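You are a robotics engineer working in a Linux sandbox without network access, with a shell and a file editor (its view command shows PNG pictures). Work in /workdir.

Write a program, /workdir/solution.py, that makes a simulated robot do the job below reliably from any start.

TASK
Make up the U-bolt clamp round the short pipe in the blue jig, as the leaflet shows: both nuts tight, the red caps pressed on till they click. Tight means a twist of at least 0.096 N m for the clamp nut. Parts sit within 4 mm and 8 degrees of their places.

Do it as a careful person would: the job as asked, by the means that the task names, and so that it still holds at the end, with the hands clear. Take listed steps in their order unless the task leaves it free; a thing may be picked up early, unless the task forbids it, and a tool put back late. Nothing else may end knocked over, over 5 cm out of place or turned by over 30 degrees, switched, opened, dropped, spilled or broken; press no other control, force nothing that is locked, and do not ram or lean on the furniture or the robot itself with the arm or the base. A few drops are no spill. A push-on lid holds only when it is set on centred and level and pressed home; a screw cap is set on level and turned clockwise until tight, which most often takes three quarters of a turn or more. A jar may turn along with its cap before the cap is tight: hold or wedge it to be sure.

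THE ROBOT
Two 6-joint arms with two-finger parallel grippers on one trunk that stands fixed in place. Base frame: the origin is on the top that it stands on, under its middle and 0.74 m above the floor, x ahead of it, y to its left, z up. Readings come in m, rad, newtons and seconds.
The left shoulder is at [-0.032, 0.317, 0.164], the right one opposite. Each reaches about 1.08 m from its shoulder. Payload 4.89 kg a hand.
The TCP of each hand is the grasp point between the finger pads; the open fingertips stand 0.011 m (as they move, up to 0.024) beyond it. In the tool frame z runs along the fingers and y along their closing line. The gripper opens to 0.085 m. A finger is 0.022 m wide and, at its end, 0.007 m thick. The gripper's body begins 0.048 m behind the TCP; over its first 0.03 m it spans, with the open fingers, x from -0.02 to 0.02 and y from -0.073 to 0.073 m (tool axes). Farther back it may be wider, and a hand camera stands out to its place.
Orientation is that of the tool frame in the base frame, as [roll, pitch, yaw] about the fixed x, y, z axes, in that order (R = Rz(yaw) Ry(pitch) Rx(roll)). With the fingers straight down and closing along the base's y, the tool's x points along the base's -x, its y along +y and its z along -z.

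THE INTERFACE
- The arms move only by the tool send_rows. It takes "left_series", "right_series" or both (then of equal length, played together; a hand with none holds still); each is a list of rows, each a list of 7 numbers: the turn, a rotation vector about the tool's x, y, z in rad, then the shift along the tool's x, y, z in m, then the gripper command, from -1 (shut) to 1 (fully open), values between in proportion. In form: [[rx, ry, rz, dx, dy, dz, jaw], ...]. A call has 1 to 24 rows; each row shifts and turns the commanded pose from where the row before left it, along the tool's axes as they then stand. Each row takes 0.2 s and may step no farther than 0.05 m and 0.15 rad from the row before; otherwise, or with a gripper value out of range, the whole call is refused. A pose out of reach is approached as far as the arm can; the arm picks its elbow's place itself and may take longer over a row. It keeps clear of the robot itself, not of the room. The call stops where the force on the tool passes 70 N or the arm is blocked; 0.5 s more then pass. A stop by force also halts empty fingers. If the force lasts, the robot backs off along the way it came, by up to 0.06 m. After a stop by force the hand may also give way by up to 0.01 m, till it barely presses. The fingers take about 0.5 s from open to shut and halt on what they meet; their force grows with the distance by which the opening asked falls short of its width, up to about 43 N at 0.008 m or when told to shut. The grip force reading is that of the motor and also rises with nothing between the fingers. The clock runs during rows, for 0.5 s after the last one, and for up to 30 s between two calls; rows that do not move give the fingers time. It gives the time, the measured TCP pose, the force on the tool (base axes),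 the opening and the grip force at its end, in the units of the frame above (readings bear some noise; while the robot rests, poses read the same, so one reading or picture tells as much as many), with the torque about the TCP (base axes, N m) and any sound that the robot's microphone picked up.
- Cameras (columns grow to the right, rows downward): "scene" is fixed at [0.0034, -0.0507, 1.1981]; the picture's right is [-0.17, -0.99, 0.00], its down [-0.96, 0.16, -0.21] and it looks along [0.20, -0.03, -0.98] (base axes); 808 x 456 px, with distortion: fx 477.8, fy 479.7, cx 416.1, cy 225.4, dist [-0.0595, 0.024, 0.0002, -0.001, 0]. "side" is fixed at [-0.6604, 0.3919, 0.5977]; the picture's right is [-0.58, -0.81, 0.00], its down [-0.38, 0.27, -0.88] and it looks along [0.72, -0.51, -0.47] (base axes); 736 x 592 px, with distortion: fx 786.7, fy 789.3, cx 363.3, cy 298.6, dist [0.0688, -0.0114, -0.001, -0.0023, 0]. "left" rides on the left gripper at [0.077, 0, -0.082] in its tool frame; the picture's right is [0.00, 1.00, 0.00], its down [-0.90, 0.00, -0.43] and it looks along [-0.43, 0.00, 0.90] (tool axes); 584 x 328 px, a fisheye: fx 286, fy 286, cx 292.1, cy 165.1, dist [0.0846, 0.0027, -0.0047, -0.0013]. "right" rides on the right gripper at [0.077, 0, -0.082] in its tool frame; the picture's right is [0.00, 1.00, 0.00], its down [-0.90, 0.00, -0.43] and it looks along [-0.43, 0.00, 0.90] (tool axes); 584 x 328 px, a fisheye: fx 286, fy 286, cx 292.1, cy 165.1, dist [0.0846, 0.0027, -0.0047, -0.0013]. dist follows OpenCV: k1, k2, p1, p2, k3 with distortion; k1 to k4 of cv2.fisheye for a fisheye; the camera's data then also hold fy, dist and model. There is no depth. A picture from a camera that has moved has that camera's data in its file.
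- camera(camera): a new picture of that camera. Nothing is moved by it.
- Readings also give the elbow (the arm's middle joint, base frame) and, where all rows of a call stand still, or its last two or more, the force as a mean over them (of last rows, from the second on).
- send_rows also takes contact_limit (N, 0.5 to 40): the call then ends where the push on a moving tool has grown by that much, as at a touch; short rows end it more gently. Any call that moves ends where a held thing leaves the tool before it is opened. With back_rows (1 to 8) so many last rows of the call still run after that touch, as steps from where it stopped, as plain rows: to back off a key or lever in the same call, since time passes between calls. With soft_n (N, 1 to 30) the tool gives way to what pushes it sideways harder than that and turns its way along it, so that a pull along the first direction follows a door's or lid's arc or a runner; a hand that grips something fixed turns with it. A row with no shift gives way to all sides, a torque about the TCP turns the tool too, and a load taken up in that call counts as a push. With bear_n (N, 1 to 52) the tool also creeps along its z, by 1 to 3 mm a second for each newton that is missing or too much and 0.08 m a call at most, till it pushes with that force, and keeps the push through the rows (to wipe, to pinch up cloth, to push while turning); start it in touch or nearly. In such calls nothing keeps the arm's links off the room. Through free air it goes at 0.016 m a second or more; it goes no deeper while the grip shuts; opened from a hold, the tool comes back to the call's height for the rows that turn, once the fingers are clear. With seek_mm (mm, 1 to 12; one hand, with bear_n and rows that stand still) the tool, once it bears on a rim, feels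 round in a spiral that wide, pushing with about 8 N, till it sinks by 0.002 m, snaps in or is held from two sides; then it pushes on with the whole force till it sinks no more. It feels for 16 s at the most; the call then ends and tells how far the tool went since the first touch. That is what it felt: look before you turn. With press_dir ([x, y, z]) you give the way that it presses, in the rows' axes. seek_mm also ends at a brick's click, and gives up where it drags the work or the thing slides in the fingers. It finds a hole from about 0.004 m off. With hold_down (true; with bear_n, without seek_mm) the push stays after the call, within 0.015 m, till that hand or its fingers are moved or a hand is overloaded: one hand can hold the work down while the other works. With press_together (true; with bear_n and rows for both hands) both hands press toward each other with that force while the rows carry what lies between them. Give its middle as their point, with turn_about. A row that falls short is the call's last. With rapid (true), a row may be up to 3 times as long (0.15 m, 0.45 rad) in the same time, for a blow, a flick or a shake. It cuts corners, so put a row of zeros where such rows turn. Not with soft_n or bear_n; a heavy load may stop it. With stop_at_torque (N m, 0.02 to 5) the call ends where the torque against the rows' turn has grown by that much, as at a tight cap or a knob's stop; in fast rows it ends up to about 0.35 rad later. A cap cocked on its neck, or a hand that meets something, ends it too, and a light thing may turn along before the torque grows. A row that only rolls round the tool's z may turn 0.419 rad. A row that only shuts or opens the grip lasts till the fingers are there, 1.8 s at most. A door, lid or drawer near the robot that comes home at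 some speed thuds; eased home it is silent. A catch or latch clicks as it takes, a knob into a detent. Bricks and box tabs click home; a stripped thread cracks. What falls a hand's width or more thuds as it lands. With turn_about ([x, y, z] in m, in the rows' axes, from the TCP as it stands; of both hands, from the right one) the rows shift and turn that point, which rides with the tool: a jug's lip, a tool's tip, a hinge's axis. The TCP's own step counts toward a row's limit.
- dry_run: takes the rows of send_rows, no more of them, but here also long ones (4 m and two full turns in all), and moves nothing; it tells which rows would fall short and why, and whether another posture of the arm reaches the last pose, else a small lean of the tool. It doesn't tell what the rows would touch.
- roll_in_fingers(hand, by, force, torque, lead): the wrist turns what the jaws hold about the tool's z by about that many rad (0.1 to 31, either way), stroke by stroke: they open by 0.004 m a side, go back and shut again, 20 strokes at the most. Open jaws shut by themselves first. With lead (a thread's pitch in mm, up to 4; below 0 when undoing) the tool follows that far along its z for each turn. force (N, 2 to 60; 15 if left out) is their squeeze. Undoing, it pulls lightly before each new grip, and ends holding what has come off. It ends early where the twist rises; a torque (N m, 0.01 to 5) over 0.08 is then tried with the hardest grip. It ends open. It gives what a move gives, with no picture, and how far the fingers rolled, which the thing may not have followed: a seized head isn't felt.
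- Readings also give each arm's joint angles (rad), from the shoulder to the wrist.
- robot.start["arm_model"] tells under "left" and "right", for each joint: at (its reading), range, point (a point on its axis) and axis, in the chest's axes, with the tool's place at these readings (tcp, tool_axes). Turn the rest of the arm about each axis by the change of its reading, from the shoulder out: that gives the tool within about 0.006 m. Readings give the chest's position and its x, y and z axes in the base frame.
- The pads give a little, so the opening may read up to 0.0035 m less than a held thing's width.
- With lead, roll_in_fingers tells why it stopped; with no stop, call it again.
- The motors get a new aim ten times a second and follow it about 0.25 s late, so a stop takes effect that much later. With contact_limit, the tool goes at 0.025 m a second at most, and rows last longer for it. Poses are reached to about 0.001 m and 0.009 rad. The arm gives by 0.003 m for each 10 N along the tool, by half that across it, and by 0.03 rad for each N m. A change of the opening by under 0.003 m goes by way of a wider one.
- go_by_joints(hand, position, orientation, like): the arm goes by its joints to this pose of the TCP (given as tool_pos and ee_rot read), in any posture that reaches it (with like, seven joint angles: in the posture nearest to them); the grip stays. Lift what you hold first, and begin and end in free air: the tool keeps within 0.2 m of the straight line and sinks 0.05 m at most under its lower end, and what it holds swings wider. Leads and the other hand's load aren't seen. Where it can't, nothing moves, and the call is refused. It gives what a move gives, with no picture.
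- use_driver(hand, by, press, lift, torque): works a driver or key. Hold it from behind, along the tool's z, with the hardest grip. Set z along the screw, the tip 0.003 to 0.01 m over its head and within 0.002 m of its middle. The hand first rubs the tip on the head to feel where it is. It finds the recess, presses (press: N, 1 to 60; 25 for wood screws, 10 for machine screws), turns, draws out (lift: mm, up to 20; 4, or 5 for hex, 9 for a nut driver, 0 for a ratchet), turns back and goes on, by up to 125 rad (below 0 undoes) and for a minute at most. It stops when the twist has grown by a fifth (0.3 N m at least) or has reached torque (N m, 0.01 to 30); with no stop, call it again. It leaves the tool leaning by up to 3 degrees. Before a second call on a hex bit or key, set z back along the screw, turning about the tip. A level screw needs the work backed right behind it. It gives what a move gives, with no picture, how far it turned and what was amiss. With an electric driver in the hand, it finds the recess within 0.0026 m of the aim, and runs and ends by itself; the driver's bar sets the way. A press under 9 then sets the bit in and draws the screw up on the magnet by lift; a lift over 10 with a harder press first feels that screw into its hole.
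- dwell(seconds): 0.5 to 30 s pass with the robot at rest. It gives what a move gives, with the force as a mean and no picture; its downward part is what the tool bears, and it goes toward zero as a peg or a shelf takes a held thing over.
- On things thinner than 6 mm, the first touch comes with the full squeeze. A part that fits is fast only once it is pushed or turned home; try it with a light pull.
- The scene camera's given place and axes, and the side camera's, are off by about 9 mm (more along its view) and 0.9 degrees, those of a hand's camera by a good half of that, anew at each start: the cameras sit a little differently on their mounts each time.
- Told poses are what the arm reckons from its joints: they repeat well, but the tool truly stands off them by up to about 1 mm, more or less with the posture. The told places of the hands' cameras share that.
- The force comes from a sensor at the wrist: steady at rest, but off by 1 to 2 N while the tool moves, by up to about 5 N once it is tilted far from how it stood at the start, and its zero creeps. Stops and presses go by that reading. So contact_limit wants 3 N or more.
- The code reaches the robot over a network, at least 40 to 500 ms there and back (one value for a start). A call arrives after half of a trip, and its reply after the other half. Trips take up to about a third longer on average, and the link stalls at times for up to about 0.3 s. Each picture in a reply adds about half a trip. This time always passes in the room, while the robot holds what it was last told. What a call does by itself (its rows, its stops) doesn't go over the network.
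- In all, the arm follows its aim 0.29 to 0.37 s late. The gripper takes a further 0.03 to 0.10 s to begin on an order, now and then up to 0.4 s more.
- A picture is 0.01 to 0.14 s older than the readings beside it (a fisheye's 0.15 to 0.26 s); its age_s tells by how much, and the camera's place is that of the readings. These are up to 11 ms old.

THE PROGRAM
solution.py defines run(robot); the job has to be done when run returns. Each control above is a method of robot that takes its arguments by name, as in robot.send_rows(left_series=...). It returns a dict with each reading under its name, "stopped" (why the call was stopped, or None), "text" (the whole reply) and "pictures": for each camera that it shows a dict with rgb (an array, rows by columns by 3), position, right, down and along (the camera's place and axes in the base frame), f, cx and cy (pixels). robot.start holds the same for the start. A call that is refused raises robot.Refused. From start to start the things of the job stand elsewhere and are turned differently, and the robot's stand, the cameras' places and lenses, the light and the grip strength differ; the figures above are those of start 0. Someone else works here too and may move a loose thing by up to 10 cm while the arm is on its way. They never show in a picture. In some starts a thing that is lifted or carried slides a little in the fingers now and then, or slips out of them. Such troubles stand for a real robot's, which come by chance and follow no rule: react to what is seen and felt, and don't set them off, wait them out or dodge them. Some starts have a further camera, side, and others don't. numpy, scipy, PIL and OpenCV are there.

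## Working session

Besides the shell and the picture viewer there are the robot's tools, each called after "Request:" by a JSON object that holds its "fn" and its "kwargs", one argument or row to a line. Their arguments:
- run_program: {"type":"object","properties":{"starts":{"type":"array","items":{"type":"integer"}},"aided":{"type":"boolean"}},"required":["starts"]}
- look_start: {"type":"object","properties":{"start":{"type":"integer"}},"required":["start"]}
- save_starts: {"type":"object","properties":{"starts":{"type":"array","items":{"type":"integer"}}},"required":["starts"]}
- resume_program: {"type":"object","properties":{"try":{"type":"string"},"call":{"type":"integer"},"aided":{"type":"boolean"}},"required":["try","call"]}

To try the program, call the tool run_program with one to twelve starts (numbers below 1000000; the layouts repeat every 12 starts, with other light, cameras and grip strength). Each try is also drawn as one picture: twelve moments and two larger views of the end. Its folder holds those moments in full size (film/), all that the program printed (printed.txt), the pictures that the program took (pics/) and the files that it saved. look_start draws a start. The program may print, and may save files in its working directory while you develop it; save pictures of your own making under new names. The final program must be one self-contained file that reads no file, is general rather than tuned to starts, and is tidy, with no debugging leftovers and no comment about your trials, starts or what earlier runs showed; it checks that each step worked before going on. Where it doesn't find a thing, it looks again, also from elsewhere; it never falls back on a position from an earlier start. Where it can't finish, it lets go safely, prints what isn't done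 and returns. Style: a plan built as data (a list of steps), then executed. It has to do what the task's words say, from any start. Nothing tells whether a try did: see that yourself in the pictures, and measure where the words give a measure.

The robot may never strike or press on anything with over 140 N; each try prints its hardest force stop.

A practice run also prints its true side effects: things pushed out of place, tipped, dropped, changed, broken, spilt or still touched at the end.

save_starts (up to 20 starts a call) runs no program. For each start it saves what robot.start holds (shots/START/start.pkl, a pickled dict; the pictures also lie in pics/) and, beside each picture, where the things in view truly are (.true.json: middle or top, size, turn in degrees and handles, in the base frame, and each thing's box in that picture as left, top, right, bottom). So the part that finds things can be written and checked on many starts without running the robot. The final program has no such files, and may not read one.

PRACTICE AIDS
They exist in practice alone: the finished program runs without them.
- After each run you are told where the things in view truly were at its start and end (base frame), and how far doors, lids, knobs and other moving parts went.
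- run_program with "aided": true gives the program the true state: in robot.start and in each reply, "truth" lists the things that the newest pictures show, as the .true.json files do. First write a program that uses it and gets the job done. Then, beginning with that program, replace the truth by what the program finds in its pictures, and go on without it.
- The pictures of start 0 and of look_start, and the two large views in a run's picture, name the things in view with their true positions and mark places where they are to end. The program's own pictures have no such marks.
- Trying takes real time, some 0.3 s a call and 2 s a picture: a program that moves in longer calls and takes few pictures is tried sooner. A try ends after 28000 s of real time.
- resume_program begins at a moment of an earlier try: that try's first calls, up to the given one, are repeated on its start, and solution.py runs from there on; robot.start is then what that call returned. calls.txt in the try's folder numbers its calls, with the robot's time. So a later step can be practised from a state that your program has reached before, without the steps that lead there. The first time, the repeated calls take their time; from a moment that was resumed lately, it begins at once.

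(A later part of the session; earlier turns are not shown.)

```bash
cd /workdir && ls . src dev runs && cat src/a_geometry.py src/b_shapes.py
```

```text
.:
dev
lst.py
pics
runs
shots
solution.py
src
start0

dev:
__pycache__
base.py
cam.py
kin.py
mech.py
mont.py

runs:
002_start10
003_start0
004_start0
005_start0
006_start2

src:
a_geometry.py
b_shapes.py
c_vision.py
d_motion.py
"""Make up a U-bolt clamp round a short pipe in a jig, with two arms and their hand cameras.

Parts are found by fitting their edges to the pictures, moves are planned against a
model of the arms and the bench, and the job itself is the list of steps in PLAN.
Poses are 4 x 4 matrices. Lengths are in metres, but the parts are drawn in millimetres.
"""
import itertools
from dataclasses import dataclass, field

import cv2
import numpy as np
from scipy.optimize import least_squares
from scipy.spatial import ConvexHull
from scipy.spatial.transform import Rotation

MM = 0.001
PI = np.pi
X, Y, Z = np.eye(3)
inverse = np.linalg.inv


class Setback(Exception):
    """An action did not work out; the step may be tried again."""


# ---------------------------------------------------------------- geometry

def frame(place=(0, 0, 0), turn=(0, 0, 0)):
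    pose = np.eye(4)
    pose[:3, :3] = cv2.Rodrigues(np.array(turn, float))[0]
    pose[:3, 3] = place
    return pose


def turned(axis, angle):
    return frame(turn=axis * angle)


def moved(pose, shift=(0, 0, 0), turn=(0, 0, 0)):
    """The pose shifted, and turned about its own origin, in the outer frame's axes."""
    result = frame(turn=turn) @ pose
    result[:3, 3] = pose[:3, 3] + shift
    return result


def carry(pose, points):
    return np.asarray(points) @ pose[:3, :3].T + pose[:3, 3]


def length(vectors):
    return np.sqrt(np.einsum('...i,...i', vectors, vectors))


def unit(vectors):
    return vectors / (length(vectors)[..., None] + 1e-12)


def difference(start, end):
    """The shift and the rotation vector that lead from one pose to another."""
    turn = Rotation.from_matrix(end[:3, :3] @ start[:3, :3].T).as_rotvec()
    return end[:3, 3] - start[:3, 3], turn


def straight(start, end, step=0.03, twist=0.14):
    """Evenly spaced poses along a straight line, without the first."""
    shift, turn = difference(start, end)
    count = int(max(length(shift) / step, length(turn) / twist)) + 1
    return [moved(start, shift * k / count, turn * k / count) for k in range(1, count + 1)]


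def segment_distance(points, starts, ends):
    """Distances from points (..., n, 3) to segments (..., m, 3), as (..., n, m)."""
    along = (ends - starts)[..., None, :, :]
    offset = points[..., :, None, :] - starts[..., None, :, :]
    share = np.einsum('...i,...i', offset, along) / (length(along) ** 2 + 1e-12)
    return length(offset - np.clip(share, 0, 1)[..., None] * along)


def hull(points):
    """The faces of a convex solid, as rows (normal, offset) that are negative inside."""
    return np.unique(ConvexHull(points).equations.round(7), axis=0)


def corners(xs, ys, zs):
    return np.array(list(itertools.product(xs, ys, zs)), float)


def solid_distance(points, solids):
    """A lower bound on the distance from each point to the nearest solid."""
    nearest = np.full(points.shape[:-1], np.inf)
    for faces in solids:
        nearest = np.minimum(nearest, (points @ faces[:, :3].T + faces[:, 3]).max(-1))
    return nearest


def screened(points, eye, solids, inset=0.3 * MM):
    """Which points have a solid between them and the eye."""
    hidden = np.zeros(len(points), bool)
    for faces in solids:
        depth = points @ faces[:, :3].T + faces[:, 3] + inset
        rate = (eye - points) @ faces[:, :3].T + 1e-12
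        enter = np.where(rate < 0, -depth / rate, 0).max(1).clip(0)
        leave = np.where(rate > 0, -depth / rate, 1).min(1).clip(None, 1)
        hidden |= enter < leave
    return hidden


# ---------------------------------------------------------------- the things

class Shape:
    """What a thing looks like: its edges, its round bars and the solids that it fills."""

    def __init__(self):
        self.edges = np.zeros((0, 6))
        self.bars = np.zeros((0, 7))
        self.vertices = np.zeros((0, 3))
        self.solids = []

    def line(self, start, end, spacing=4):
        self.edges = np.vstack([self.edges, self.sampled(start, end, spacing)])
        return self

    @staticmethod
    def sampled(start, end, spacing):
        run = np.subtract(end, start, dtype=float)
        count = max(2, round(length(run) / spacing))
        points = start + run * np.linspace(0, 1, count + 2)[1:-1, None]
        return np.hstack([points * MM, np.tile(unit(run), (count, 1))])

    def loop(self, points, spacing=4):
        for start, end in zip(points, np.roll(points, 1, axis=0)):
            self.line(start, end, spacing)
        return self

    def rectangle(self, xs, ys, z, spacing=4):
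        return self.loop(corners(xs, ys, [z])[[0, 1, 3, 2]], spacing)

    def ring(self, centre, radius, axis=Z, count=20):
        points = circle(centre, radius, axis, count)
        tangents = unit(np.cross(axis, points - centre))
        self.edges = np.vstack([self.edges, np.hstack([points * MM, tangents])])
        return self

    def solid(self, points):
        self.vertices = np.vstack([self.vertices, points * MM])
        self.solids.append(hull(points * MM))
        return self

    def bar(self, start, end, radius, spacing=4):
        axis = unit(np.subtract(end, start, dtype=float))
        spine = self.sampled(start, end, spacing)
        for side in (-1, 1):
            self.bars = np.vstack([self.bars, np.insert(spine, 6, side * radius * MM, axis=1)])
        return self.solid(np.vstack([circle(end, radius, axis), circle(start, radius, axis)]))

    def solids_at(self, pose):
        return [faces @ inverse(pose) for faces in self.solids]

    def outline(self, eye):
        """Points and directions of the edges that show from the eye (in the shape's frame)."""
        spine, axis, radius = self.bars[:, :3], self.bars[:, 3:6], self.bars[:, 6:]
        across = np.cross(axis, eye - spine)
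        lean = (radius / length(across)[:, None]).clip(-1, 1)
        rim = np.sqrt(1 - lean ** 2) * unit(across) + lean * np.cross(unit(across), axis)
        edges = np.vstack([self.edges, np.hstack([spine + radius * rim, axis])])
        edges = edges[~screened(edges[:, :3], eye, self.solids)]
        return edges[:, :3], edges[:, 3:]


def circle(centre, radius, axis=Z, count=12):
    first = Y if abs(axis[0]) > 0.9 else unit(X - axis[0] * axis)
    angles = np.arange(count)[:, None] * 2 * PI / count
    return centre + radius * (np.cos(angles) * first + np.sin(angles) * np.cross(axis, first))


def jig_shape():
    shape = Shape().solid(corners((-42, 42), (-56, 56), (0, 8)))
    for s in (-1, 1):
        shape.line((42 * s, -56, 8), (42 * s, 56, 8)).line((-12, 78 * s, 4), (12, 78 * s, 4))
        shape.line((-14, 46 * s, 58), (14, 46 * s, 58), 3).ring((0, 68 * s, 8), 5, count=12)
        shape.line((36 * s, -12, 20.5), (36 * s, 12, 20.5))
        shape.solid(corners((-14, 14), (23.3 * s, 46 * s), (8, 58)))
        shape.solid(corners((8 * s, 36 * s), (-12, 12), (8, 20.5)))
        for r in (-1, 1):
            shape.line((12 * r, 56 * s, 8), (42 * r, 56 * s, 8))
            shape.line((12 * r, 56 * s, 4), (12 * r, 78 * s, 4))
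            shape.line((14 * r, 23.3 * s, 58), (14 * r, 46 * s, 58), 3)
            shape.line((8 * s, 12 * r, 20.5), (36 * s, 12 * r, 20.5))
    return shape


def ubolt_shape():
    shape = Shape()
    bend = [(0, 29 * np.cos(a), 35 - 29 * np.sin(a)) for a in np.linspace(0, PI, 11)]
    for start, end in zip(bend, bend[1:]):
        shape.bar(start, end, 6)
    for y in (-29, 29):
        shape.bar((0, y, 35), (0, y, 88), 6).ring((0, y, 89), 4.8).ring((0, y, 88), 5.9)
    return shape


def holder_shape():
    shape = Shape().rectangle((-35, 35), (-60, 60), 7).solid(corners((-35, 35), (-60, 60), (0, 7)))
    for s in (-1, 1):
        shape.solid(corners((-14, 14), (23.3 * s, 46 * s), (7, 51)))
    return shape


def board_shape():
    shape = Shape().rectangle((-30, 30), (-58, 58), 12)
    shape.solid(corners((-30, 30), (-58, 58), (0, 12)))
    for y in (-28, 28):
        shape.solid(np.vstack([circle((0, y, z), 9) for z in (12, 26)]))
    return shape


def pipe_shape():
    shape = Shape().bar((-42, 0, 21), (42, 0, 21), 21, 5)
    return shape.ring((-42, 0, 21), 21, X, 24).ring((42, 0, 21), 21, X, 24)


def saddle_shape():
    shape = Shape().rectangle((-42, 42), (-13, 13), 16.5)
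    shape.solid(corners((-42, 42), (-13, 13), (8.5, 16.5)))
    shape.solid(corners((-20, 20), (-13, 13), (0, 8.5)))
    return shape.ring((-29, 0, 16.5), 7).ring((29, 0, 16.5), 7)


def washer_shape():
    shape = Shape().ring((0, 0, 2.5), 12, count=28).ring((0, 0, 2.5), 6.6)
    return shape.solid(np.vstack([circle((0, 0, z), 12) for z in (0, 2.5)]))


def nut_shape():
    shape = Shape().ring((0, 0, 10), 5.5).loop(circle((0, 0, 9.3), 10.97, count=6), 2.2)
    return shape.solid(np.vstack([circle((0, 0, z), 10.97, count=6) for z in (0, 9.3)]))


def cap_shape():
    return Shape().bar((0, 0, 0), (0, 0, 15), 8).ring((0, 0, 15), 8).ring((0, 0, 0), 8)
```

```bash
cd /workdir && cat src/c_vision.py src/d_motion.py
```

```text
# ---------------------------------------------------------------- seeing

class View:
    """A picture from a hand's camera, with where the hand was when it took it."""

    def __init__(self, picture, arm, tool, fingers):
        self.lens = picture
        self.arm, self.tool, self.fingers = arm, tool, fingers
        self.rgb = cv2.GaussianBlur(picture['rgb'].astype(np.float32), (0, 0), 0.7)
        self.size = np.array(self.rgb.shape[1::-1])

    @property
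    def camera(self):
        return self.tool @ self.arm.mount

    @property
    def eye(self):
        return self.camera[:3, 3]

    def spread(self, angle):
        """How far from the picture's middle a ray at this angle falls, in focal lengths."""
        k = np.append(self.lens.get('dist', []), np.zeros(5))
        if self.lens.get('model') == 'fisheye':
            return angle * np.polyval([k[3], k[2], k[1], k[0], 1], angle ** 2)
        slope = np.tan(angle)
        return slope * np.polyval([k[4], k[1], k[0], 1], slope ** 2)

    def project(self, points):
        local = carry(inverse(self.camera), points)
        aside = length(local[..., :2]) + 1e-12
        scale = self.spread(np.arctan2(aside, local[..., 2]).clip(0, 1.4)) / aside
        focus = self.lens['f'], self.lens.get('fy', self.lens['f'])
        return local[..., :2] * scale[..., None] * focus + (self.lens['cx'], self.lens['cy'])

    def shows(self, points, screens=()):
        pixels = self.project(points)
        inside = ((pixels > 2) & (pixels < self.size - 3)).all(-1)
        return inside & ~screened(points, self.eye, [*self.fingers, *screens])

    def outline(self, shape, pose, screens=()):
        """The shape's visible edge points, and the edges' normals in the picture."""
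        points, tangents = shape.outline(carry(inverse(pose), self.eye))
        seen = self.shows(carry(pose, points), screens)
        points, tangents = points[seen], tangents[seen]
        run = self.project(carry(pose, points + MM * tangents)) - self.project(carry(pose, points))
        return points, unit(run[:, ::-1] * (1, -1))

    def matches(self, shape, pose, reach, screens=()):
        """For each edge point, the nearest clear edge of the picture within reach (pixels)."""
        points, normals = self.outline(shape, pose, screens)
        if not len(points):
            return points, normals, normals, np.zeros(0)
        pixels = self.project(carry(pose, points))
        steps = np.arange(-reach - 1, reach + 1.01, 0.5)
        grid = (pixels[:, None] + steps[:, None] * normals[:, None]).astype(np.float32)
        profile = cv2.remap(self.rgb, grid, None, cv2.INTER_CUBIC, borderMode=cv2.BORDER_REPLICATE)
        slope = length(profile[:, 2:] - profile[:, :-2])
        before, peak, after = slope[:, :-2], slope[:, 1:-1], slope[:, 2:]
        offset = steps[2:-2] + (before - after) / np.minimum(before - 2 * peak + after, -1e-6) / 4
        strength = np.where((peak >= before) & (peak >= after), peak, 0)
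        best = np.arange(len(points)), (strength * np.exp(-(steps[2:-2] / reach) ** 2)).argmax(1)
        weights = strength[best] ** 2 / (strength[best] ** 2 + 8.0 ** 2)
        return points, normals, pixels + offset[best].clip(-9, 9)[:, None] * normals, weights


def nudged(pose, change, axes):
    return moved(pose, axes @ change[:3], axes @ change[3:])


def misfit(view, pose, matches):
    points, normals, targets, _ = matches
    return ((view.project(carry(pose, points)) - targets) * normals).sum(1)


def fit(shape, guess, views, slack, screens=(), axes=np.eye(3), reaches=(4, 2.5, 1.5)):
    """The pose near the guess that best lays the shape's edges on the pictures' edges.

    slack gives the likely error of the guess along and about the axes; 0 holds it.
    Also returns the share of the edges that were found where they should be.
    """
    spans = np.diag(slack)[:, np.nonzero(slack)[0]]
    state = np.zeros(spans.shape[1])

    def errors(values, found):
        pose = nudged(guess, spans @ values, axes)
        return np.concatenate([misfit(v, pose, m) * m[3] for v, m in found] + [0.2 * values])

    pose = guess
    for reach in reaches:
        found = [(view, view.matches(shape, pose, reach, screens)) for view in views]
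        state = least_squares(errors, state, args=(found,), loss='cauchy', f_scale=reach / 3,
                              max_nfev=12).x
        pose = nudged(guess, spans @ state, axes)
    hits = np.concatenate([m[3] * (np.abs(misfit(v, pose, m)) < 1) for v, m in found])
    return pose, hits.sum() / (len(hits) + 2)


# ---------------------------------------------------------------- the arms

HANDS = {'right': -1, 'left': 1}
DOWN = turned(X, PI)
JOINT_LOW = np.array([-2.9, -1.6, 0.2, -1.1, 0.5, -2.98])
JOINT_HIGH = np.array([2.9, 1.9, 2.8, 4.7, 2.64, 2.98])
JOINT_COST = np.array([1, 1, 0.8, 0.5, 0.5, 0.25])
PARKED = {'left': np.array([1.75, 0.03, 0.45, 0.48, PI / 2, 0.5]),
          'right': np.array([2.3, 0.0, 0.45, 0.45, PI / 2, 0.5])}
UPPER_ARM, FOREARM, WRIST_SIDE, WRIST_LINK, HAND_LENGTH = 0.425, 0.392, 0.134, 0.1, 0.242
FULLY_OPEN = 0.085

# Capsules of an arm: foot, shoulder, upper arm, elbow, forearm and three wrist links.
LINK_RADII = np.array([0.086, 0.066, 0.058, 0.06, 0.042, 0.042, 0.042, 0.042])
LINK_BALLS = [0, 4, 9, 4, 12, 6, 5, 5]
# Capsules of the camera mast between the arms: start, end, radius.
MAST = np.array([[0, 0, 0, 0, 0, 0.035, 0.052],
                 [0, 0, 0.1, -0.2, 0, 0.9, 0.02],
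                 [-0.07, 0.012, 0.1, 0.064, 0.012, 0.1, 0.018],
                 [-0.07, -0.012, 0.1, 0.064, -0.012, 0.1, 0.018],
                 [-0.2, -0.04, 0.97, -0.2, 0.04, 0.97, 0.07]])


def arm_root(hand):
    return np.array([0.06, 0.42 * HANDS[hand], 0.164])


def arm_axes(hand, swing):
    """The level directions along the arm's plane and across it."""
    cos, sin, side = np.cos(swing), np.sin(swing), HANDS[hand]
    return cos * X - side * sin * Y, -sin * X - side * cos * Y


def forward(hand, joints):
    """Tool poses, and the starts and ends of the links' capsules, for rows of joint angles."""
    swing, lift, bend, nod, lean, roll = np.atleast_2d(joints).T[..., None]
    out, across = arm_axes(hand, swing)
    root = arm_root(hand) + 0 * out
    upper = UPPER_ARM * (np.sin(lift) * out + np.cos(lift) * Z)
    elbow = root + 0.007 * across + upper
    wrist = elbow + FOREARM * (np.sin(lift + bend) * out + np.cos(lift + bend) * Z)
    knuckle = wrist + (WRIST_SIDE - 0.007) * across
    pitch = lift + bend - nod
    link = np.cos(pitch) * out - np.sin(pitch) * Z
    head = knuckle + WRIST_LINK * link
    z = np.cos(lean) * across - np.sin(lean) * (np.sin(pitch) * out + np.cos(pitch) * Z)
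    x = HANDS[hand] * np.sin(roll) * np.cross(z, link) - np.cos(roll) * link
    tools = np.tile(np.eye(4), (len(out), 1, 1))
    tools[:, :3] = np.stack([x, np.cross(z, x), z, head + HAND_LENGTH * z], -1)
    starts = [root - 0.16 * Z, root + 0.04 * across, root + 0.138 * across, elbow, elbow,
              wrist - 0.02 * across, knuckle - 0.015 * link, head - 0.02 * z]
    ends = [root + 0.015 * Z, root + 0.158 * across, root + 0.138 * across + upper,
            elbow + 0.145 * across, wrist, knuckle, head + 0.01 * link, head + 0.1 * z]
    return tools, np.stack(starts, 1), np.stack(ends, 1)


def backward(hand, tools):
    """Joint angles for tool poses, with the elbow up; rows of NaN where there are none."""
    tools = np.reshape(tools, (-1, 4, 4))
    x, z = tools[:, :3, 0], tools[:, :3, 2]
    head = tools[:, :3, 3] - HAND_LENGTH * z - arm_root(hand)
    with np.errstate(invalid='ignore'):
        swing = (np.arctan2(-HANDS[hand] * head[:, 1], head[:, 0])
                 - np.arcsin(WRIST_SIDE / length(head[:, :2])))
        out, across = arm_axes(hand, swing[:, None])
        lean = np.arccos((z * across).sum(1))
        pitch = np.arctan2(-(z * out).sum(1), -z[:, 2])
        link = np.cos(pitch)[:, None] * out - np.sin(pitch)[:, None] * Z
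        knuckle = head - WRIST_LINK * link
        far, high = (knuckle * out).sum(1), knuckle[:, 2]
        bend = np.arccos((far ** 2 + high ** 2 - UPPER_ARM ** 2 - FOREARM ** 2)
                         / (2 * UPPER_ARM * FOREARM))
    lift = np.arctan2(far, high) - np.arctan2(FOREARM * np.sin(bend),
                                              UPPER_ARM + FOREARM * np.cos(bend))
    roll = np.arctan2(HANDS[hand] * (x * np.cross(z, link)).sum(1), -(x * link).sum(1))
    joints = np.stack([swing, lift, bend, lift + bend - pitch, lean, roll], 1)
    joints[~((joints > JOINT_LOW) & (joints < JOINT_HIGH)).all(1)] = np.nan
    return joints


def fingertip(opening):
    """How far the fingertips stand beyond the TCP; they swing on parallel links."""
    return np.sqrt(0.057 ** 2 - (opening / 2 - 0.0063) ** 2) - 0.033


def hand_balls(opening):
    """Balls (x, y, z, radius) in the tool's frame that cover the gripper and its camera."""
    half, tip = opening / 2, fingertip(opening)
    balls = [(0, 0, -0.11, 0.04), (0.05, 0, -0.11, 0.016), (0.083, 0, -0.094, 0.024)]
    for side in (-1, 1):
        balls += [(x, side * (half + 0.0035), tip - back, 0.0045)
                  for x in (-0.0075, 0, 0.0075) for back in (0.0045, 0.012)]
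        for x in (-0.005, 0.005):
            balls += [(x, side * (half + 0.007), tip - 0.024, 0.008),
                      (x, side * (half + 0.012), tip - 0.04, 0.013),
                      (x, side * (0.5 * half + 0.033), tip - 0.06, 0.016),
                      (x, side * (0.25 * half + 0.047), -0.07, 0.017)]
        balls.append((0, side * 0.02, -0.076, 0.028))
    return np.array(balls)


@dataclass
class Space:
    """What one arm has to keep clear of, and the search for ways through it."""
    hand: str
    balls: np.ndarray
    capsules: np.ndarray
    room: list
    things: list
    gap: float

    def clearance(self, joints):
        """The room to spare at each row of joint angles; below zero where it is too tight."""
        joints = np.atleast_2d(joints)
        result = np.full(len(joints), -1.0)
        known = ~np.isnan(joints).any(1)
        if not known.any():
            return result
        tools, starts, ends = forward(self.hand, joints[known])
        link = np.repeat(np.arange(8), LINK_BALLS)
        share = np.concatenate([np.linspace(0, 1, count) for count in LINK_BALLS])[:, None]
        in_hand = self.balls[:, :3] @ tools[:, :3, :3].transpose(0, 2, 1) + tools[:, None, :3, 3]
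        points = np.hstack([starts[:, link] * (1 - share) + ends[:, link] * share, in_hand])
        radii = np.concatenate([LINK_RADII[link], self.balls[:, 3]])
        wrist = sum(LINK_BALLS[:5])
        others = segment_distance(points, self.capsules[:, :3], self.capsules[:, 3:6])
        own = segment_distance(points[:, wrist:], starts[:, :3], ends[:, :3])
        spare = [(others - self.capsules[:, 6]).min(2) - radii - 0.008 - self.gap / 2,
                 (own - LINK_RADII[:3]).min(2) - radii[wrist:] - 0.008,
                 solid_distance(points, self.room) - radii - 0.008 - self.gap / 2,
                 solid_distance(points[:, wrist:], self.things) - radii[wrist:] - self.gap]
        result[known] = np.hstack(spare).min(1)
        return result

    def passable(self, start, end, least=0.0):
        count = int(np.abs((end - start) * JOINT_COST).sum() / 0.04) + 2
        way = np.linspace(start, end, count)
        return all(self.clearance(part).min() >= least for part in (way[::6], way))

    def route(self, start, goal, rounds=250):
        """Joint angles to pass through, from two random trees grown till they meet."""
        least = min(0.0, self.clearance([start, goal]).min() - MM)
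        if self.passable(start, goal, least):
            return [start, goal]
        random = np.random.default_rng(0)
        low, high = np.minimum(start, goal), np.maximum(start, goal)
        trees = [[start]], [[goal]]
        vias = [backward(self.hand, moved(tool, rise * Z))[0]
                for rise in (0.06, 0.15) for tool in forward(self.hand, [start, goal])[0]]
        for spread in np.linspace(0.3, 1.2, rounds):
            via = random.uniform(low - spread, high + spread)
            via[3:5] = np.array([via[1] + via[2], PI / 2]) + random.normal(0, 0.1 * spread, 2)
            vias.append(np.clip(via, JOINT_LOW, JOINT_HIGH))
        for via in np.array(vias)[self.clearance(vias) > 0]:
            joined = []
            for tree in trees:
                nearest = sorted(tree, key=lambda way: length((way[-1] - via) * JOINT_COST))
                way = next((w for w in nearest[:3] if self.passable(w[-1], via, least)), None)
                if way:
                    tree.append(way + [via])
                    joined.append(way)
            if len(joined) == 2:
                return self.shortened(joined[0] + [via] + joined[1][::-1], least)
        return None

    def shortened(self, way, least):
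        for skip in range(len(way) - 1, 1, -1):
            if self.passable(way[0], way[skip], least):
                return way[:1] + self.shortened(way[skip:], least)
        return way[:1] + self.shortened(way[1:], least) if len(way) > 1 else way


def poses_along(hand, way):
    """Tool poses, one for each row, that take the arm through these joint angles."""
    poses = []
    for start, end in zip(way, way[1:]):
        fine = forward(hand, np.linspace(start, end, 21))[0]
        steps = np.array([difference(a, b) for a, b in zip(fine, fine[1:])])
        count = int((20 * length(steps) / [0.04, 0.135]).max()) + 1
        poses += list(forward(hand, np.linspace(start, end, count + 1))[0])
    return poses


def rows_between(start, poses, opening):
    jaw = float(np.clip(2 * opening / FULLY_OPEN - 1, -1, 1))
    rows = []
    for before, after in zip([start] + poses, poses):
        shift, turn = difference(np.eye(4), inverse(before) @ after)
        rows.append([*turn.tolist(), *shift.tolist(), jaw])
    return rows
```

```bash
cd /workdir && cat dev/mech.py solution.py dev/mont.py lst.py
```

```text
import pickle,time
for f in 'a_geometry b_shapes c_vision d_motion'.split(): exec(compile(open(f'/workdir/src/{f}.py').read(),f,'exec'))
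np.set_printoptions(precision=4,suppress=True,linewidth=200)
SH={'jig':jig_shape(),'u-bolt':ubolt_shape(),'short pipe':pipe_shape(),'saddle':saddle_shape(),'clamp washer':washer_shape(),'clamp nut':nut_shape(),'red thread cap':cap_shape(),'black holder':holder_shape(),'washer board':board_shape()}
def fingers(op):
    half,tip=op/2,fingertip(op)
    return [hull(np.vstack([corners((-.012,.012),(s*half,s*(half+.009)),[tip+.001]),corners((-.012,.012),(s*half,s*(half+.035)),[-.04])])) for s in(-1,1)]
class Cell:
    def __init__(s,robot):
        s.robot=robot; s.last=robot.start; s.n=0; s.truth=robot.start.get('truth',[]); s.arms={h:Arm(s,h) for h in HANDS}; s.wall=.54; s.leaf=hull(corners([.3,.7],[-.4,.3],[0,.27]))
    def true(s,name,k=0):
        t=sorted([t for t in s.truth if t['name']==name],key=lambda t:-t['centre'][1])[k]
        yaw=np.radians(t['yaw'])+(0 if name in('saddle',) else PI/2)
        return frame([*t['centre'][:2],max(0,t['foot_top_z'][0])],Z*yaw)
class Arm:
    def __init__(s,c,h):
        s.c=c; s.hand=h; s.aim=s.tool; s.opening=s.read('opening') if s.read('grasp_force')<3 else 0; s.mount=frame([.077,0,-.081])@turned(Y,-0.445)@turned(Z,PI/2)
    def read(s,k): return s.c.last[s.hand+'_'+k]
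    @property
    def tool(s): return frame(s.read('tool_pos'),Rotation.from_euler('xyz',s.read('ee_rot')).as_rotvec())
    @property
    def joints(s): return np.delete(s.read('joint angles'),2)
    def show(s,tag=''):
        l=s.c.last; d=difference(s.aim,s.tool)
        print(f'#{s.c.n}',tag,s.hand[0],l['t'],s.tool[:3,3],'err',(d[0]*1000).round(1),'F',s.read('contact_force'),'T',s.read('torque'),'op',s.read('opening'),s.read('grasp_force'),l['stopped'] or '',{k:v for k,v in l.items() if not k.startswith(('left_','right_','chest')) and 'joints allow' not in k and k not in('t','stopped','text','pictures','truth','arm_model')} or '')
    def call(s,name,**kw):
        s.c.last=getattr(s.c.robot,name)(**kw); s.c.n+=1; return s.c.last
    def send(s,poses,tag='',**kw):
        for i in range(0,len(poses),24):
            r=s.call('send_rows',**{s.hand+'_series':rows_between(s.aim,poses[i:i+24],s.opening)},**kw); s.aim=poses[i:i+24][-1]
            if r['stopped'] or 'out of reach' in r['text'] or 'bear_n' in kw: s.show(tag); s.aim=s.tool; return r
        s.show(tag); return r
    def space(s,slab=.1):
        o=[a for a in s.c.arms.values() if a is not s][0]; _,a,b=forward(o.hand,o.joints)
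        return Space(s.hand,hand_balls(s.read('opening')),np.vstack([MAST,np.c_[a[0],b[0],LINK_RADII]]),[np.array([[0,-1,0,s.c.wall]]),np.array([[-1,0,0,.6]]),s.c.leaf,hull(corners([.17,.7],[-1,-.59],[0,.26]))],[np.array([[0,0,1,-slab]])],.01)
    def go(s,goal):
        if goal.shape==(4,4): goal=backward(s.hand,goal)[0]
        sp=s.space(); c=sp.clearance(goal)[0]
        if c<0: print('tight goal',c); assert c>-0.012
        s.send(poses_along(s.hand,sp.route(s.joints,goal))[1:]+[forward(s.hand,goal)[0][0]],'go')
    def glide(s,goal,step=.03,**kw): return s.send(straight(s.aim,goal,step)+[goal]*(not kw),'glide',**kw)
    def rise(s,dz,**kw): return s.glide(moved(s.aim,dz*Z),**kw)
    def grip(s,op): s.opening=op; s.send([s.aim],'grip')
    def look(s,tag=''):
        r=s.c.robot.camera(camera=s.hand); s.c.n+=1; p=r['pictures'][s.hand]; tool=s.tool
        tool[:3,:3]=Rotation.from_matrix(np.column_stack([p['right'],p['down'],p['along']])).as_matrix()@(turned(Y,-0.445)@turned(Z,PI/2))[:3,:3].T
        pickle.dump(dict(p,tool=tool,hand=s.hand,opening=s.read('opening'),truth=r.get('truth'),mount=s.mount),open(f'v{s.c.n:03d}_{tag}.pkl','wb'))
        s.c.seen=r.get('truth')
        return View(p,s,tool,[f@inverse(tool) for f in fingers(s.read('opening'))])
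def draw(view,items,name):
    k=3; im=cv2.resize(view.lens['rgb'][...,::-1],None,fx=k,fy=k,interpolation=cv2.INTER_CUBIC)
    for shape,pose in items:
        pts,_=view.outline(shape,pose)
        for u in view.project(carry(pose,pts)): cv2.circle(im,tuple(np.round((u+.5)*k-.5).astype(int).tolist()),1,(0,255,0),-1)
    cv2.imwrite(name,im)
def calibrate(arm,views,jig,screens=()):
    shape=SH['jig']; found=[]
    for v in views:
        pose,sup=max((fit(shape,moved(jig,d),[v],[.01,.01,.005,0,0,.02],screens,reaches=(8,5,3,2)) for d in corners((-.004,.004),(-.004,.004),[0])),key=lambda r:r[1]); found.append(v.matches(shape,pose,2,screens)); print('view',pose[:3,3],sup)
    m0=arm.mount; x=np.zeros(9)
    def put(x):
        arm.mount=m0@frame(x[:3]*.004,x[3:6]*.007); return moved(jig,[x[6]*.02,x[7]*.02,0],Z*x[8]*.05)
    def err(x):
        pose=put(x); return np.concatenate([misfit(v,pose,m)*m[3] for v,m in zip(views,found)]+[.3*x])
    for r in(2,1.5,1.5):
        x=least_squares(err,x,loss='soft_l1',f_scale=.4).x; pose=put(x); found=[v.matches(shape,pose,r,screens) for v in views]
        print('cal',x[:3]*4,x[3:6]*7,pose[:3,3],x[8]*50,np.median(np.abs(err(x))))
    return pose
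def over(p,z,yaw,tilt=0): return frame([p[0],p[1],z],Z*yaw)@DOWN@turned(Y,tilt)
def heading(T): return np.arctan2(T[1,0],T[0,0])
def best(arm,poses,up=.08):
    J=backward(arm.hand,poses); sp=arm.space(-1); sp.gap=.002; c=np.minimum(sp.clearance(J),sp.clearance(backward(arm.hand,[moved(p,up*Z) for p in poses])))
    cost=np.where(c>0,np.abs((J-arm.joints)*JOINT_COST).sum(1)+0.1*J[:,5]**2,99); assert cost.min()<99,c
    return int(cost.argmin())
exec(compile(open('/workdir/dev/mech.py').read(),'mech','exec'))
def run(robot):
    c=Cell(robot); L,R=c.arms['left'],c.arms['right']
    t=[t for t in c.truth if t['name']=='leaflet'][0]
    c.leaf=hull(carry(frame([*t['centre'][:2],0],Z*np.radians(t['yaw']+90)),np.vstack([corners((-.0965,.0965),(-.21,.21),[0]),corners((.085,.0965),(-.21,.21),[.267])])))
    for a in (L,R): a.rise(.37-a.aim[2,3])
    L.go(PARKED['left'])
    jig=frame([.19,-.08,0]); V=[]
    for yaw,z in[(PI,.2),(PI/2,.125),(PI,.125),(PI*1.5,.125)]:
        R.go(over(jig[:3,3],z,yaw)@frame(-.025*X)); V.append(R.look('cal'))
    jig=calibrate(R,V,jig); pickle.dump((jig,R.mount),open('cal.pkl','wb'))
    def pick(a,name,k,yaws,op,w,tipz,off=0):
        T=c.true(name,k); sh=SH[name]
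        G=[turned(Z,y)@over([0,0],tipz+fingertip(w),0)@frame(-off*X) for y in yaws]; G=G[best(a,[T@g for g in G])]
        a.opening=op; H=T@G; H[2,3]=.135 if name!='u-bolt' else .14; a.go(H); v=a.look(name.split()[-1])
        scr=SH['black holder'].solids_at(c.true('black holder')) if 0 else []
        P,sup=fit(sh,T,[v],[.003,.003,0,0,0,.1*(len(yaws)<8)]); print(name,'fit-true',difference(T,P),sup); draw(v,[(sh,P)],f'o{c.n:03d}.png')
        a.glide(moved(P@G,.04*Z)); a.glide(P@G,step=.005,contact_limit=5); a.grip(0); grip=inverse(a.tool)@P
        a.rise(.03,step=.01); a.rise(max(.145,a.aim[2,3]+.06)-a.aim[2,3]); v=a.look('held')
        Q,sup=fit(sh,v.tool@grip,[v],[.003,.001,0,0,0,0],axes=v.tool[:3,:3]); print('held',difference(grip,inverse(v.tool)@Q),sup,grip[:3,3]); draw(v,[(sh,Q)],f'o{c.n:03d}.png')
        return inverse(G)
    def place(a,name,grip,T,yaws,above,op):
        G=[T@turned(Z,y)@inverse(grip) for y in yaws]; G=G[best(a,G)]
        H=moved(G,above*Z); a.go(moved(H,max(0,.145-H[2,3])*Z)); a.look('before'); a.glide(H)
        a.glide(moved(G,-.004*Z),step=.005,contact_limit=6); a.look('down'); a.grip(op); a.rise(.14-a.aim[2,3]); a.look('after')
        for t in c.seen:
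            if length(np.array(t['centre'][:2])-jig[:2,3])<.05: print(t)
    g=pick(R,'u-bolt',0,[0,PI],.085,.07,.064); place(R,'u-bolt',g,moved(jig,.008*Z),[0,PI],.055,.085)
    g=pick(R,'short pipe',0,[0,PI],.06,.042,.012,.029); place(R,'pipe',g,moved(jig,.0205*Z),[0,PI],.08,.056)
    g=pick(R,'saddle',0,[0,PI],.04,.026,.009); place(R,'saddle',g,moved(jig,.054*Z),[PI/2,-PI/2],.045,.036)
import sys,cv2,numpy as np,pickle
# usage: mont.py out cols scale files...
out,cols,sc=sys.argv[1],int(sys.argv[2]),float(sys.argv[3])
crop=None; fs=sys.argv[4:]
if ':' in fs[0]: crop=list(map(int,fs[0].split(':'))); fs=fs[1:]
ims=[]
for f in fs:
    im=pickle.load(open(f,'rb'))['rgb'][...,::-1].copy() if f.endswith('pkl') else cv2.imread(f)
    if crop: im=im[crop[1]:crop[3],crop[0]:crop[2]]
    im=cv2.resize(im,None,fx=sc,fy=sc,interpolation=cv2.INTER_CUBIC if sc>1 else cv2.INTER_AREA)
    cv2.putText(im,f.split('/')[-1][:-4],(3,12),0,0.45,(0,255,255),1); ims.append(im)
H=max(i.shape[0] for i in ims);W=max(i.shape[1] for i in ims)
ims=[np.pad(i,((0,H-i.shape[0]),(0,W-i.shape[1]),(0,0))) for i in ims]
while len(ims)%cols: ims.append(ims[0]*0)
cv2.imwrite(out,np.vstack([np.hstack(ims[i:i+cols]) for i in range(0,len(ims),cols)]))
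import json,glob,pickle,sys,numpy as np
for i in map(int,sys.argv[1:]):
    seen={}
    for f in glob.glob(f'shots/{i}/pics/*.true.json'):
        for t in json.load(open(f))['things']:
            seen[(t['name'],tuple(t.get('centre',t.get('top',[0]))))]=t
    d=pickle.load(open(f'shots/{i}/start.pkl','rb'))
    print('==',i,d['left_tool_pos'],d['right_tool_pos'],d['chest position'],d['arm_model']['left']['point'][0],d['arm_model']['right']['point'][0],{c:(p['position'].round(2).tolist(),p['f'],p['rgb'].shape[:2]) for c,p in d['pictures'].items()})
    for k in sorted(seen):
        t=seen[k]
        if 'post' in t['name']: continue
        print('  ',{a:b for a,b in t.items() if a!='box'}.values())
```

```bash
cd /workdir && ls runs/006_start2 && cat runs/006_start2/printed.txt | cut -c1-220 | tail -60 && python dev/mont.py /tmp/m.png 2 1.4 runs/006_start2/v*.pkl
```

```text
cal.pkl
calls.txt
film
film.png
o014.png
o020.png
pics
printed.txt
solution.py
v006_cal.pkl
v008_cal.pkl
v010_cal.pkl
v012_cal.pkl
v014_u-bolt.pkl
v020_held.pkl
v022_before.pkl
v025_down.pkl
v028_after.pkl
#1 glide l 1.3 [ 0.3843 -0.0566  0.3697] err [-0.3 -0.2 -0.3] F [-0.3, -0.1, -0.4] T [0.04, -0.06, 0.0] op 0.0852 0.1  
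#2 glide r 2.5 [ 0.3063 -0.778   0.3706] err [ 0.1 -0.2  0.6] F [0.4, 0.3, -1.0] T [-0.04, 0.04, 0.01] op 0.0852 0.1  
#4 go l 9.4 [-0.1243  0.1555  0.6932] err [-0.1  0.7 -1.3] F [0.5, -0.3, 0.0] T [0.04, 0.05, 0.0] op 0.0852 0.1  
#5 go r 14.9 [ 0.2149 -0.08    0.2018] err [-0.1 -0.   1.8] F [0.3, -0.2, -0.7] T [0.03, 0.01, 0.01] op 0.0852 0.1  
#7 go r 18.4 [ 0.1899 -0.1043  0.1265] err [-0.1  0.7  1.5] F [0.5, 0.3, -0.6] T [-0.05, 0.07, 0.03] op 0.0852 0.0  
#9 go r 21.8 [ 0.2149 -0.0798  0.1265] err [-0.1  0.2  1.5] F [0.0, -0.1, -0.5] T [0.01, -0.03, 0.01] op 0.0852 0.0  
#11 go r 25.3 [ 0.1897 -0.0549  0.127 ] err [-0.3  0.1  2. ] F [0.3, 0.1, -0.5] T [-0.01, 0.02, 0.01] op 0.0852 0.0  
view [ 0.189  -0.0833  0.0054] 0.80514747
view [ 0.1864 -0.0791  0.0051] 0.80866647
view [ 0.1886 -0.0832  0.0055] 0.76251274
view [ 0.1934 -0.0806  0.0049] 0.7771628
cal [ 2.9738 -0.617   5.192 ] [ 4.0254  2.7641 -0.9076] [ 0.1898 -0.0798  0.    ] 18.323901602313693 0.22213163200289546
cal [ 2.958  -0.505   5.2241] [ 4.5575  2.8972 -1.4654] [ 0.1898 -0.0798  0.    ] 19.169842212520685 0.21033634493534825
cal [ 2.9742 -0.5427  5.1732] [ 4.406   2.7582 -1.1207] [ 0.1898 -0.0798  0.    ] 18.82972205403245 0.21812140131311805
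#13 go r 29.2 [0.1659 0.0901 0.1418] err [-0.1  0.1  1.8] F [0.3, 0.1, -1.0] T [-0.02, 0.02, 0.04] op 0.0852 0.0  
u-bolt fit-true (array([0.0009, 0.0006, 0.    ]), array([0.    , 0.    , 0.0272])) 0.50616235
#15 glide r 30.5 [0.1667 0.0905 0.1288] err [-0.2 -0.1  1.6] F [0.3, 0.4, -0.7] T [-0.04, 0.01, 0.02] op 0.0852 0.0  
#16 glide r 32.8 [0.167  0.0908 0.0891] err [0.1 0.2 1.9] F [0.0, -0.1, 0.2] T [0.0, -0.01, 0.01] op 0.0852 0.0  
#17 grip r 34.5 [0.167  0.091  0.0895] err [0.1 0.4 2.3] F [0.6, -0.1, 2.9] T [-0.08, 0.12, 0.01] op 0.0676 32.4  
#18 glide r 36.1 [0.1667 0.0903 0.1193] err [-0.2 -0.3  2.1] F [0.2, -0.4, -2.2] T [0.04, 0.04, -0.01] op 0.0676 31.6  
#19 glide r 37.4 [0.1668 0.0901 0.1793] err [-0.1 -0.5  2.1] F [0.3, 0.3, -2.3] T [-0.08, 0.04, 0.01] op 0.0676 31.4  
held (array([-0.0003,  0.0002,  0.    ]), array([-0.,  0.,  0.])) 0.49565226 [ 0.     -0.0005  0.0825]
#21 go r 39.5 [ 0.1897 -0.08    0.146 ] err [-0.1 -0.2  1. ] F [0.8, 0.0, -2.4] T [-0.01, 0.11, 0.03] op 0.0676 31.7  
#23 glide r 40.8 [ 0.1894 -0.0801  0.1446] err [-0.4 -0.3  1.4] F [0.2, 0.1, -1.9] T [-0.03, 0.04, 0.05] op 0.0676 31.5  
#24 glide r 44.1 [ 0.1903 -0.0795  0.0893] err [0.5 0.3 5.1] F [0.3, 0.0, -0.2] T [0.0, 0.0, 0.04] op 0.0676 31.9 stopped in row 12 (right hand): the force on the tool changed by as much as was asked; the commanded pose 
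#26 grip r 45.3 [ 0.1895 -0.0803  0.0897] err [-0.8 -0.8  0.4] F [0.8, 0.1, -0.6] T [-0.02, 0.11, 0.04] op 0.0852 0.1  
#27 glide r 46.6 [ 0.19 -0.08  0.14] err [-0.3 -0.5  0. ] F [0.8, -0.6, -1.2] T [0.07, 0.11, -0.01] op 0.0852 0.1  
{'name': 'u-bolt', 'centre': [0.19, -0.08, 0.051], 'size': [0.07, 0.012, 0.089], 'yaw': -90.0, 'tilt': 1, 'foot_top_z': [0.007, 0.096]}
Traceback (most recent call last):
  File "solution.py", line 29, in run
    g=pick(R,'short pipe',0,[0,PI],.06,.042,.012,.029); place(R,'pipe',g,moved(jig,.0205*Z),[0,PI],.08,.056)
  File "solution.py", line 14, in pick
    G=[turned(Z,y)@over([0,0],tipz+fingertip(w),0)@frame(-off*X) for y in yaws]; G=G[best(a,[T@g for g in G])]
                                                                                     ~~~~^^^^^^^^^^^^^^^^^^^^
  File "mech", line 73, in best
AssertionError: [-0.0425 -0.0147]
```

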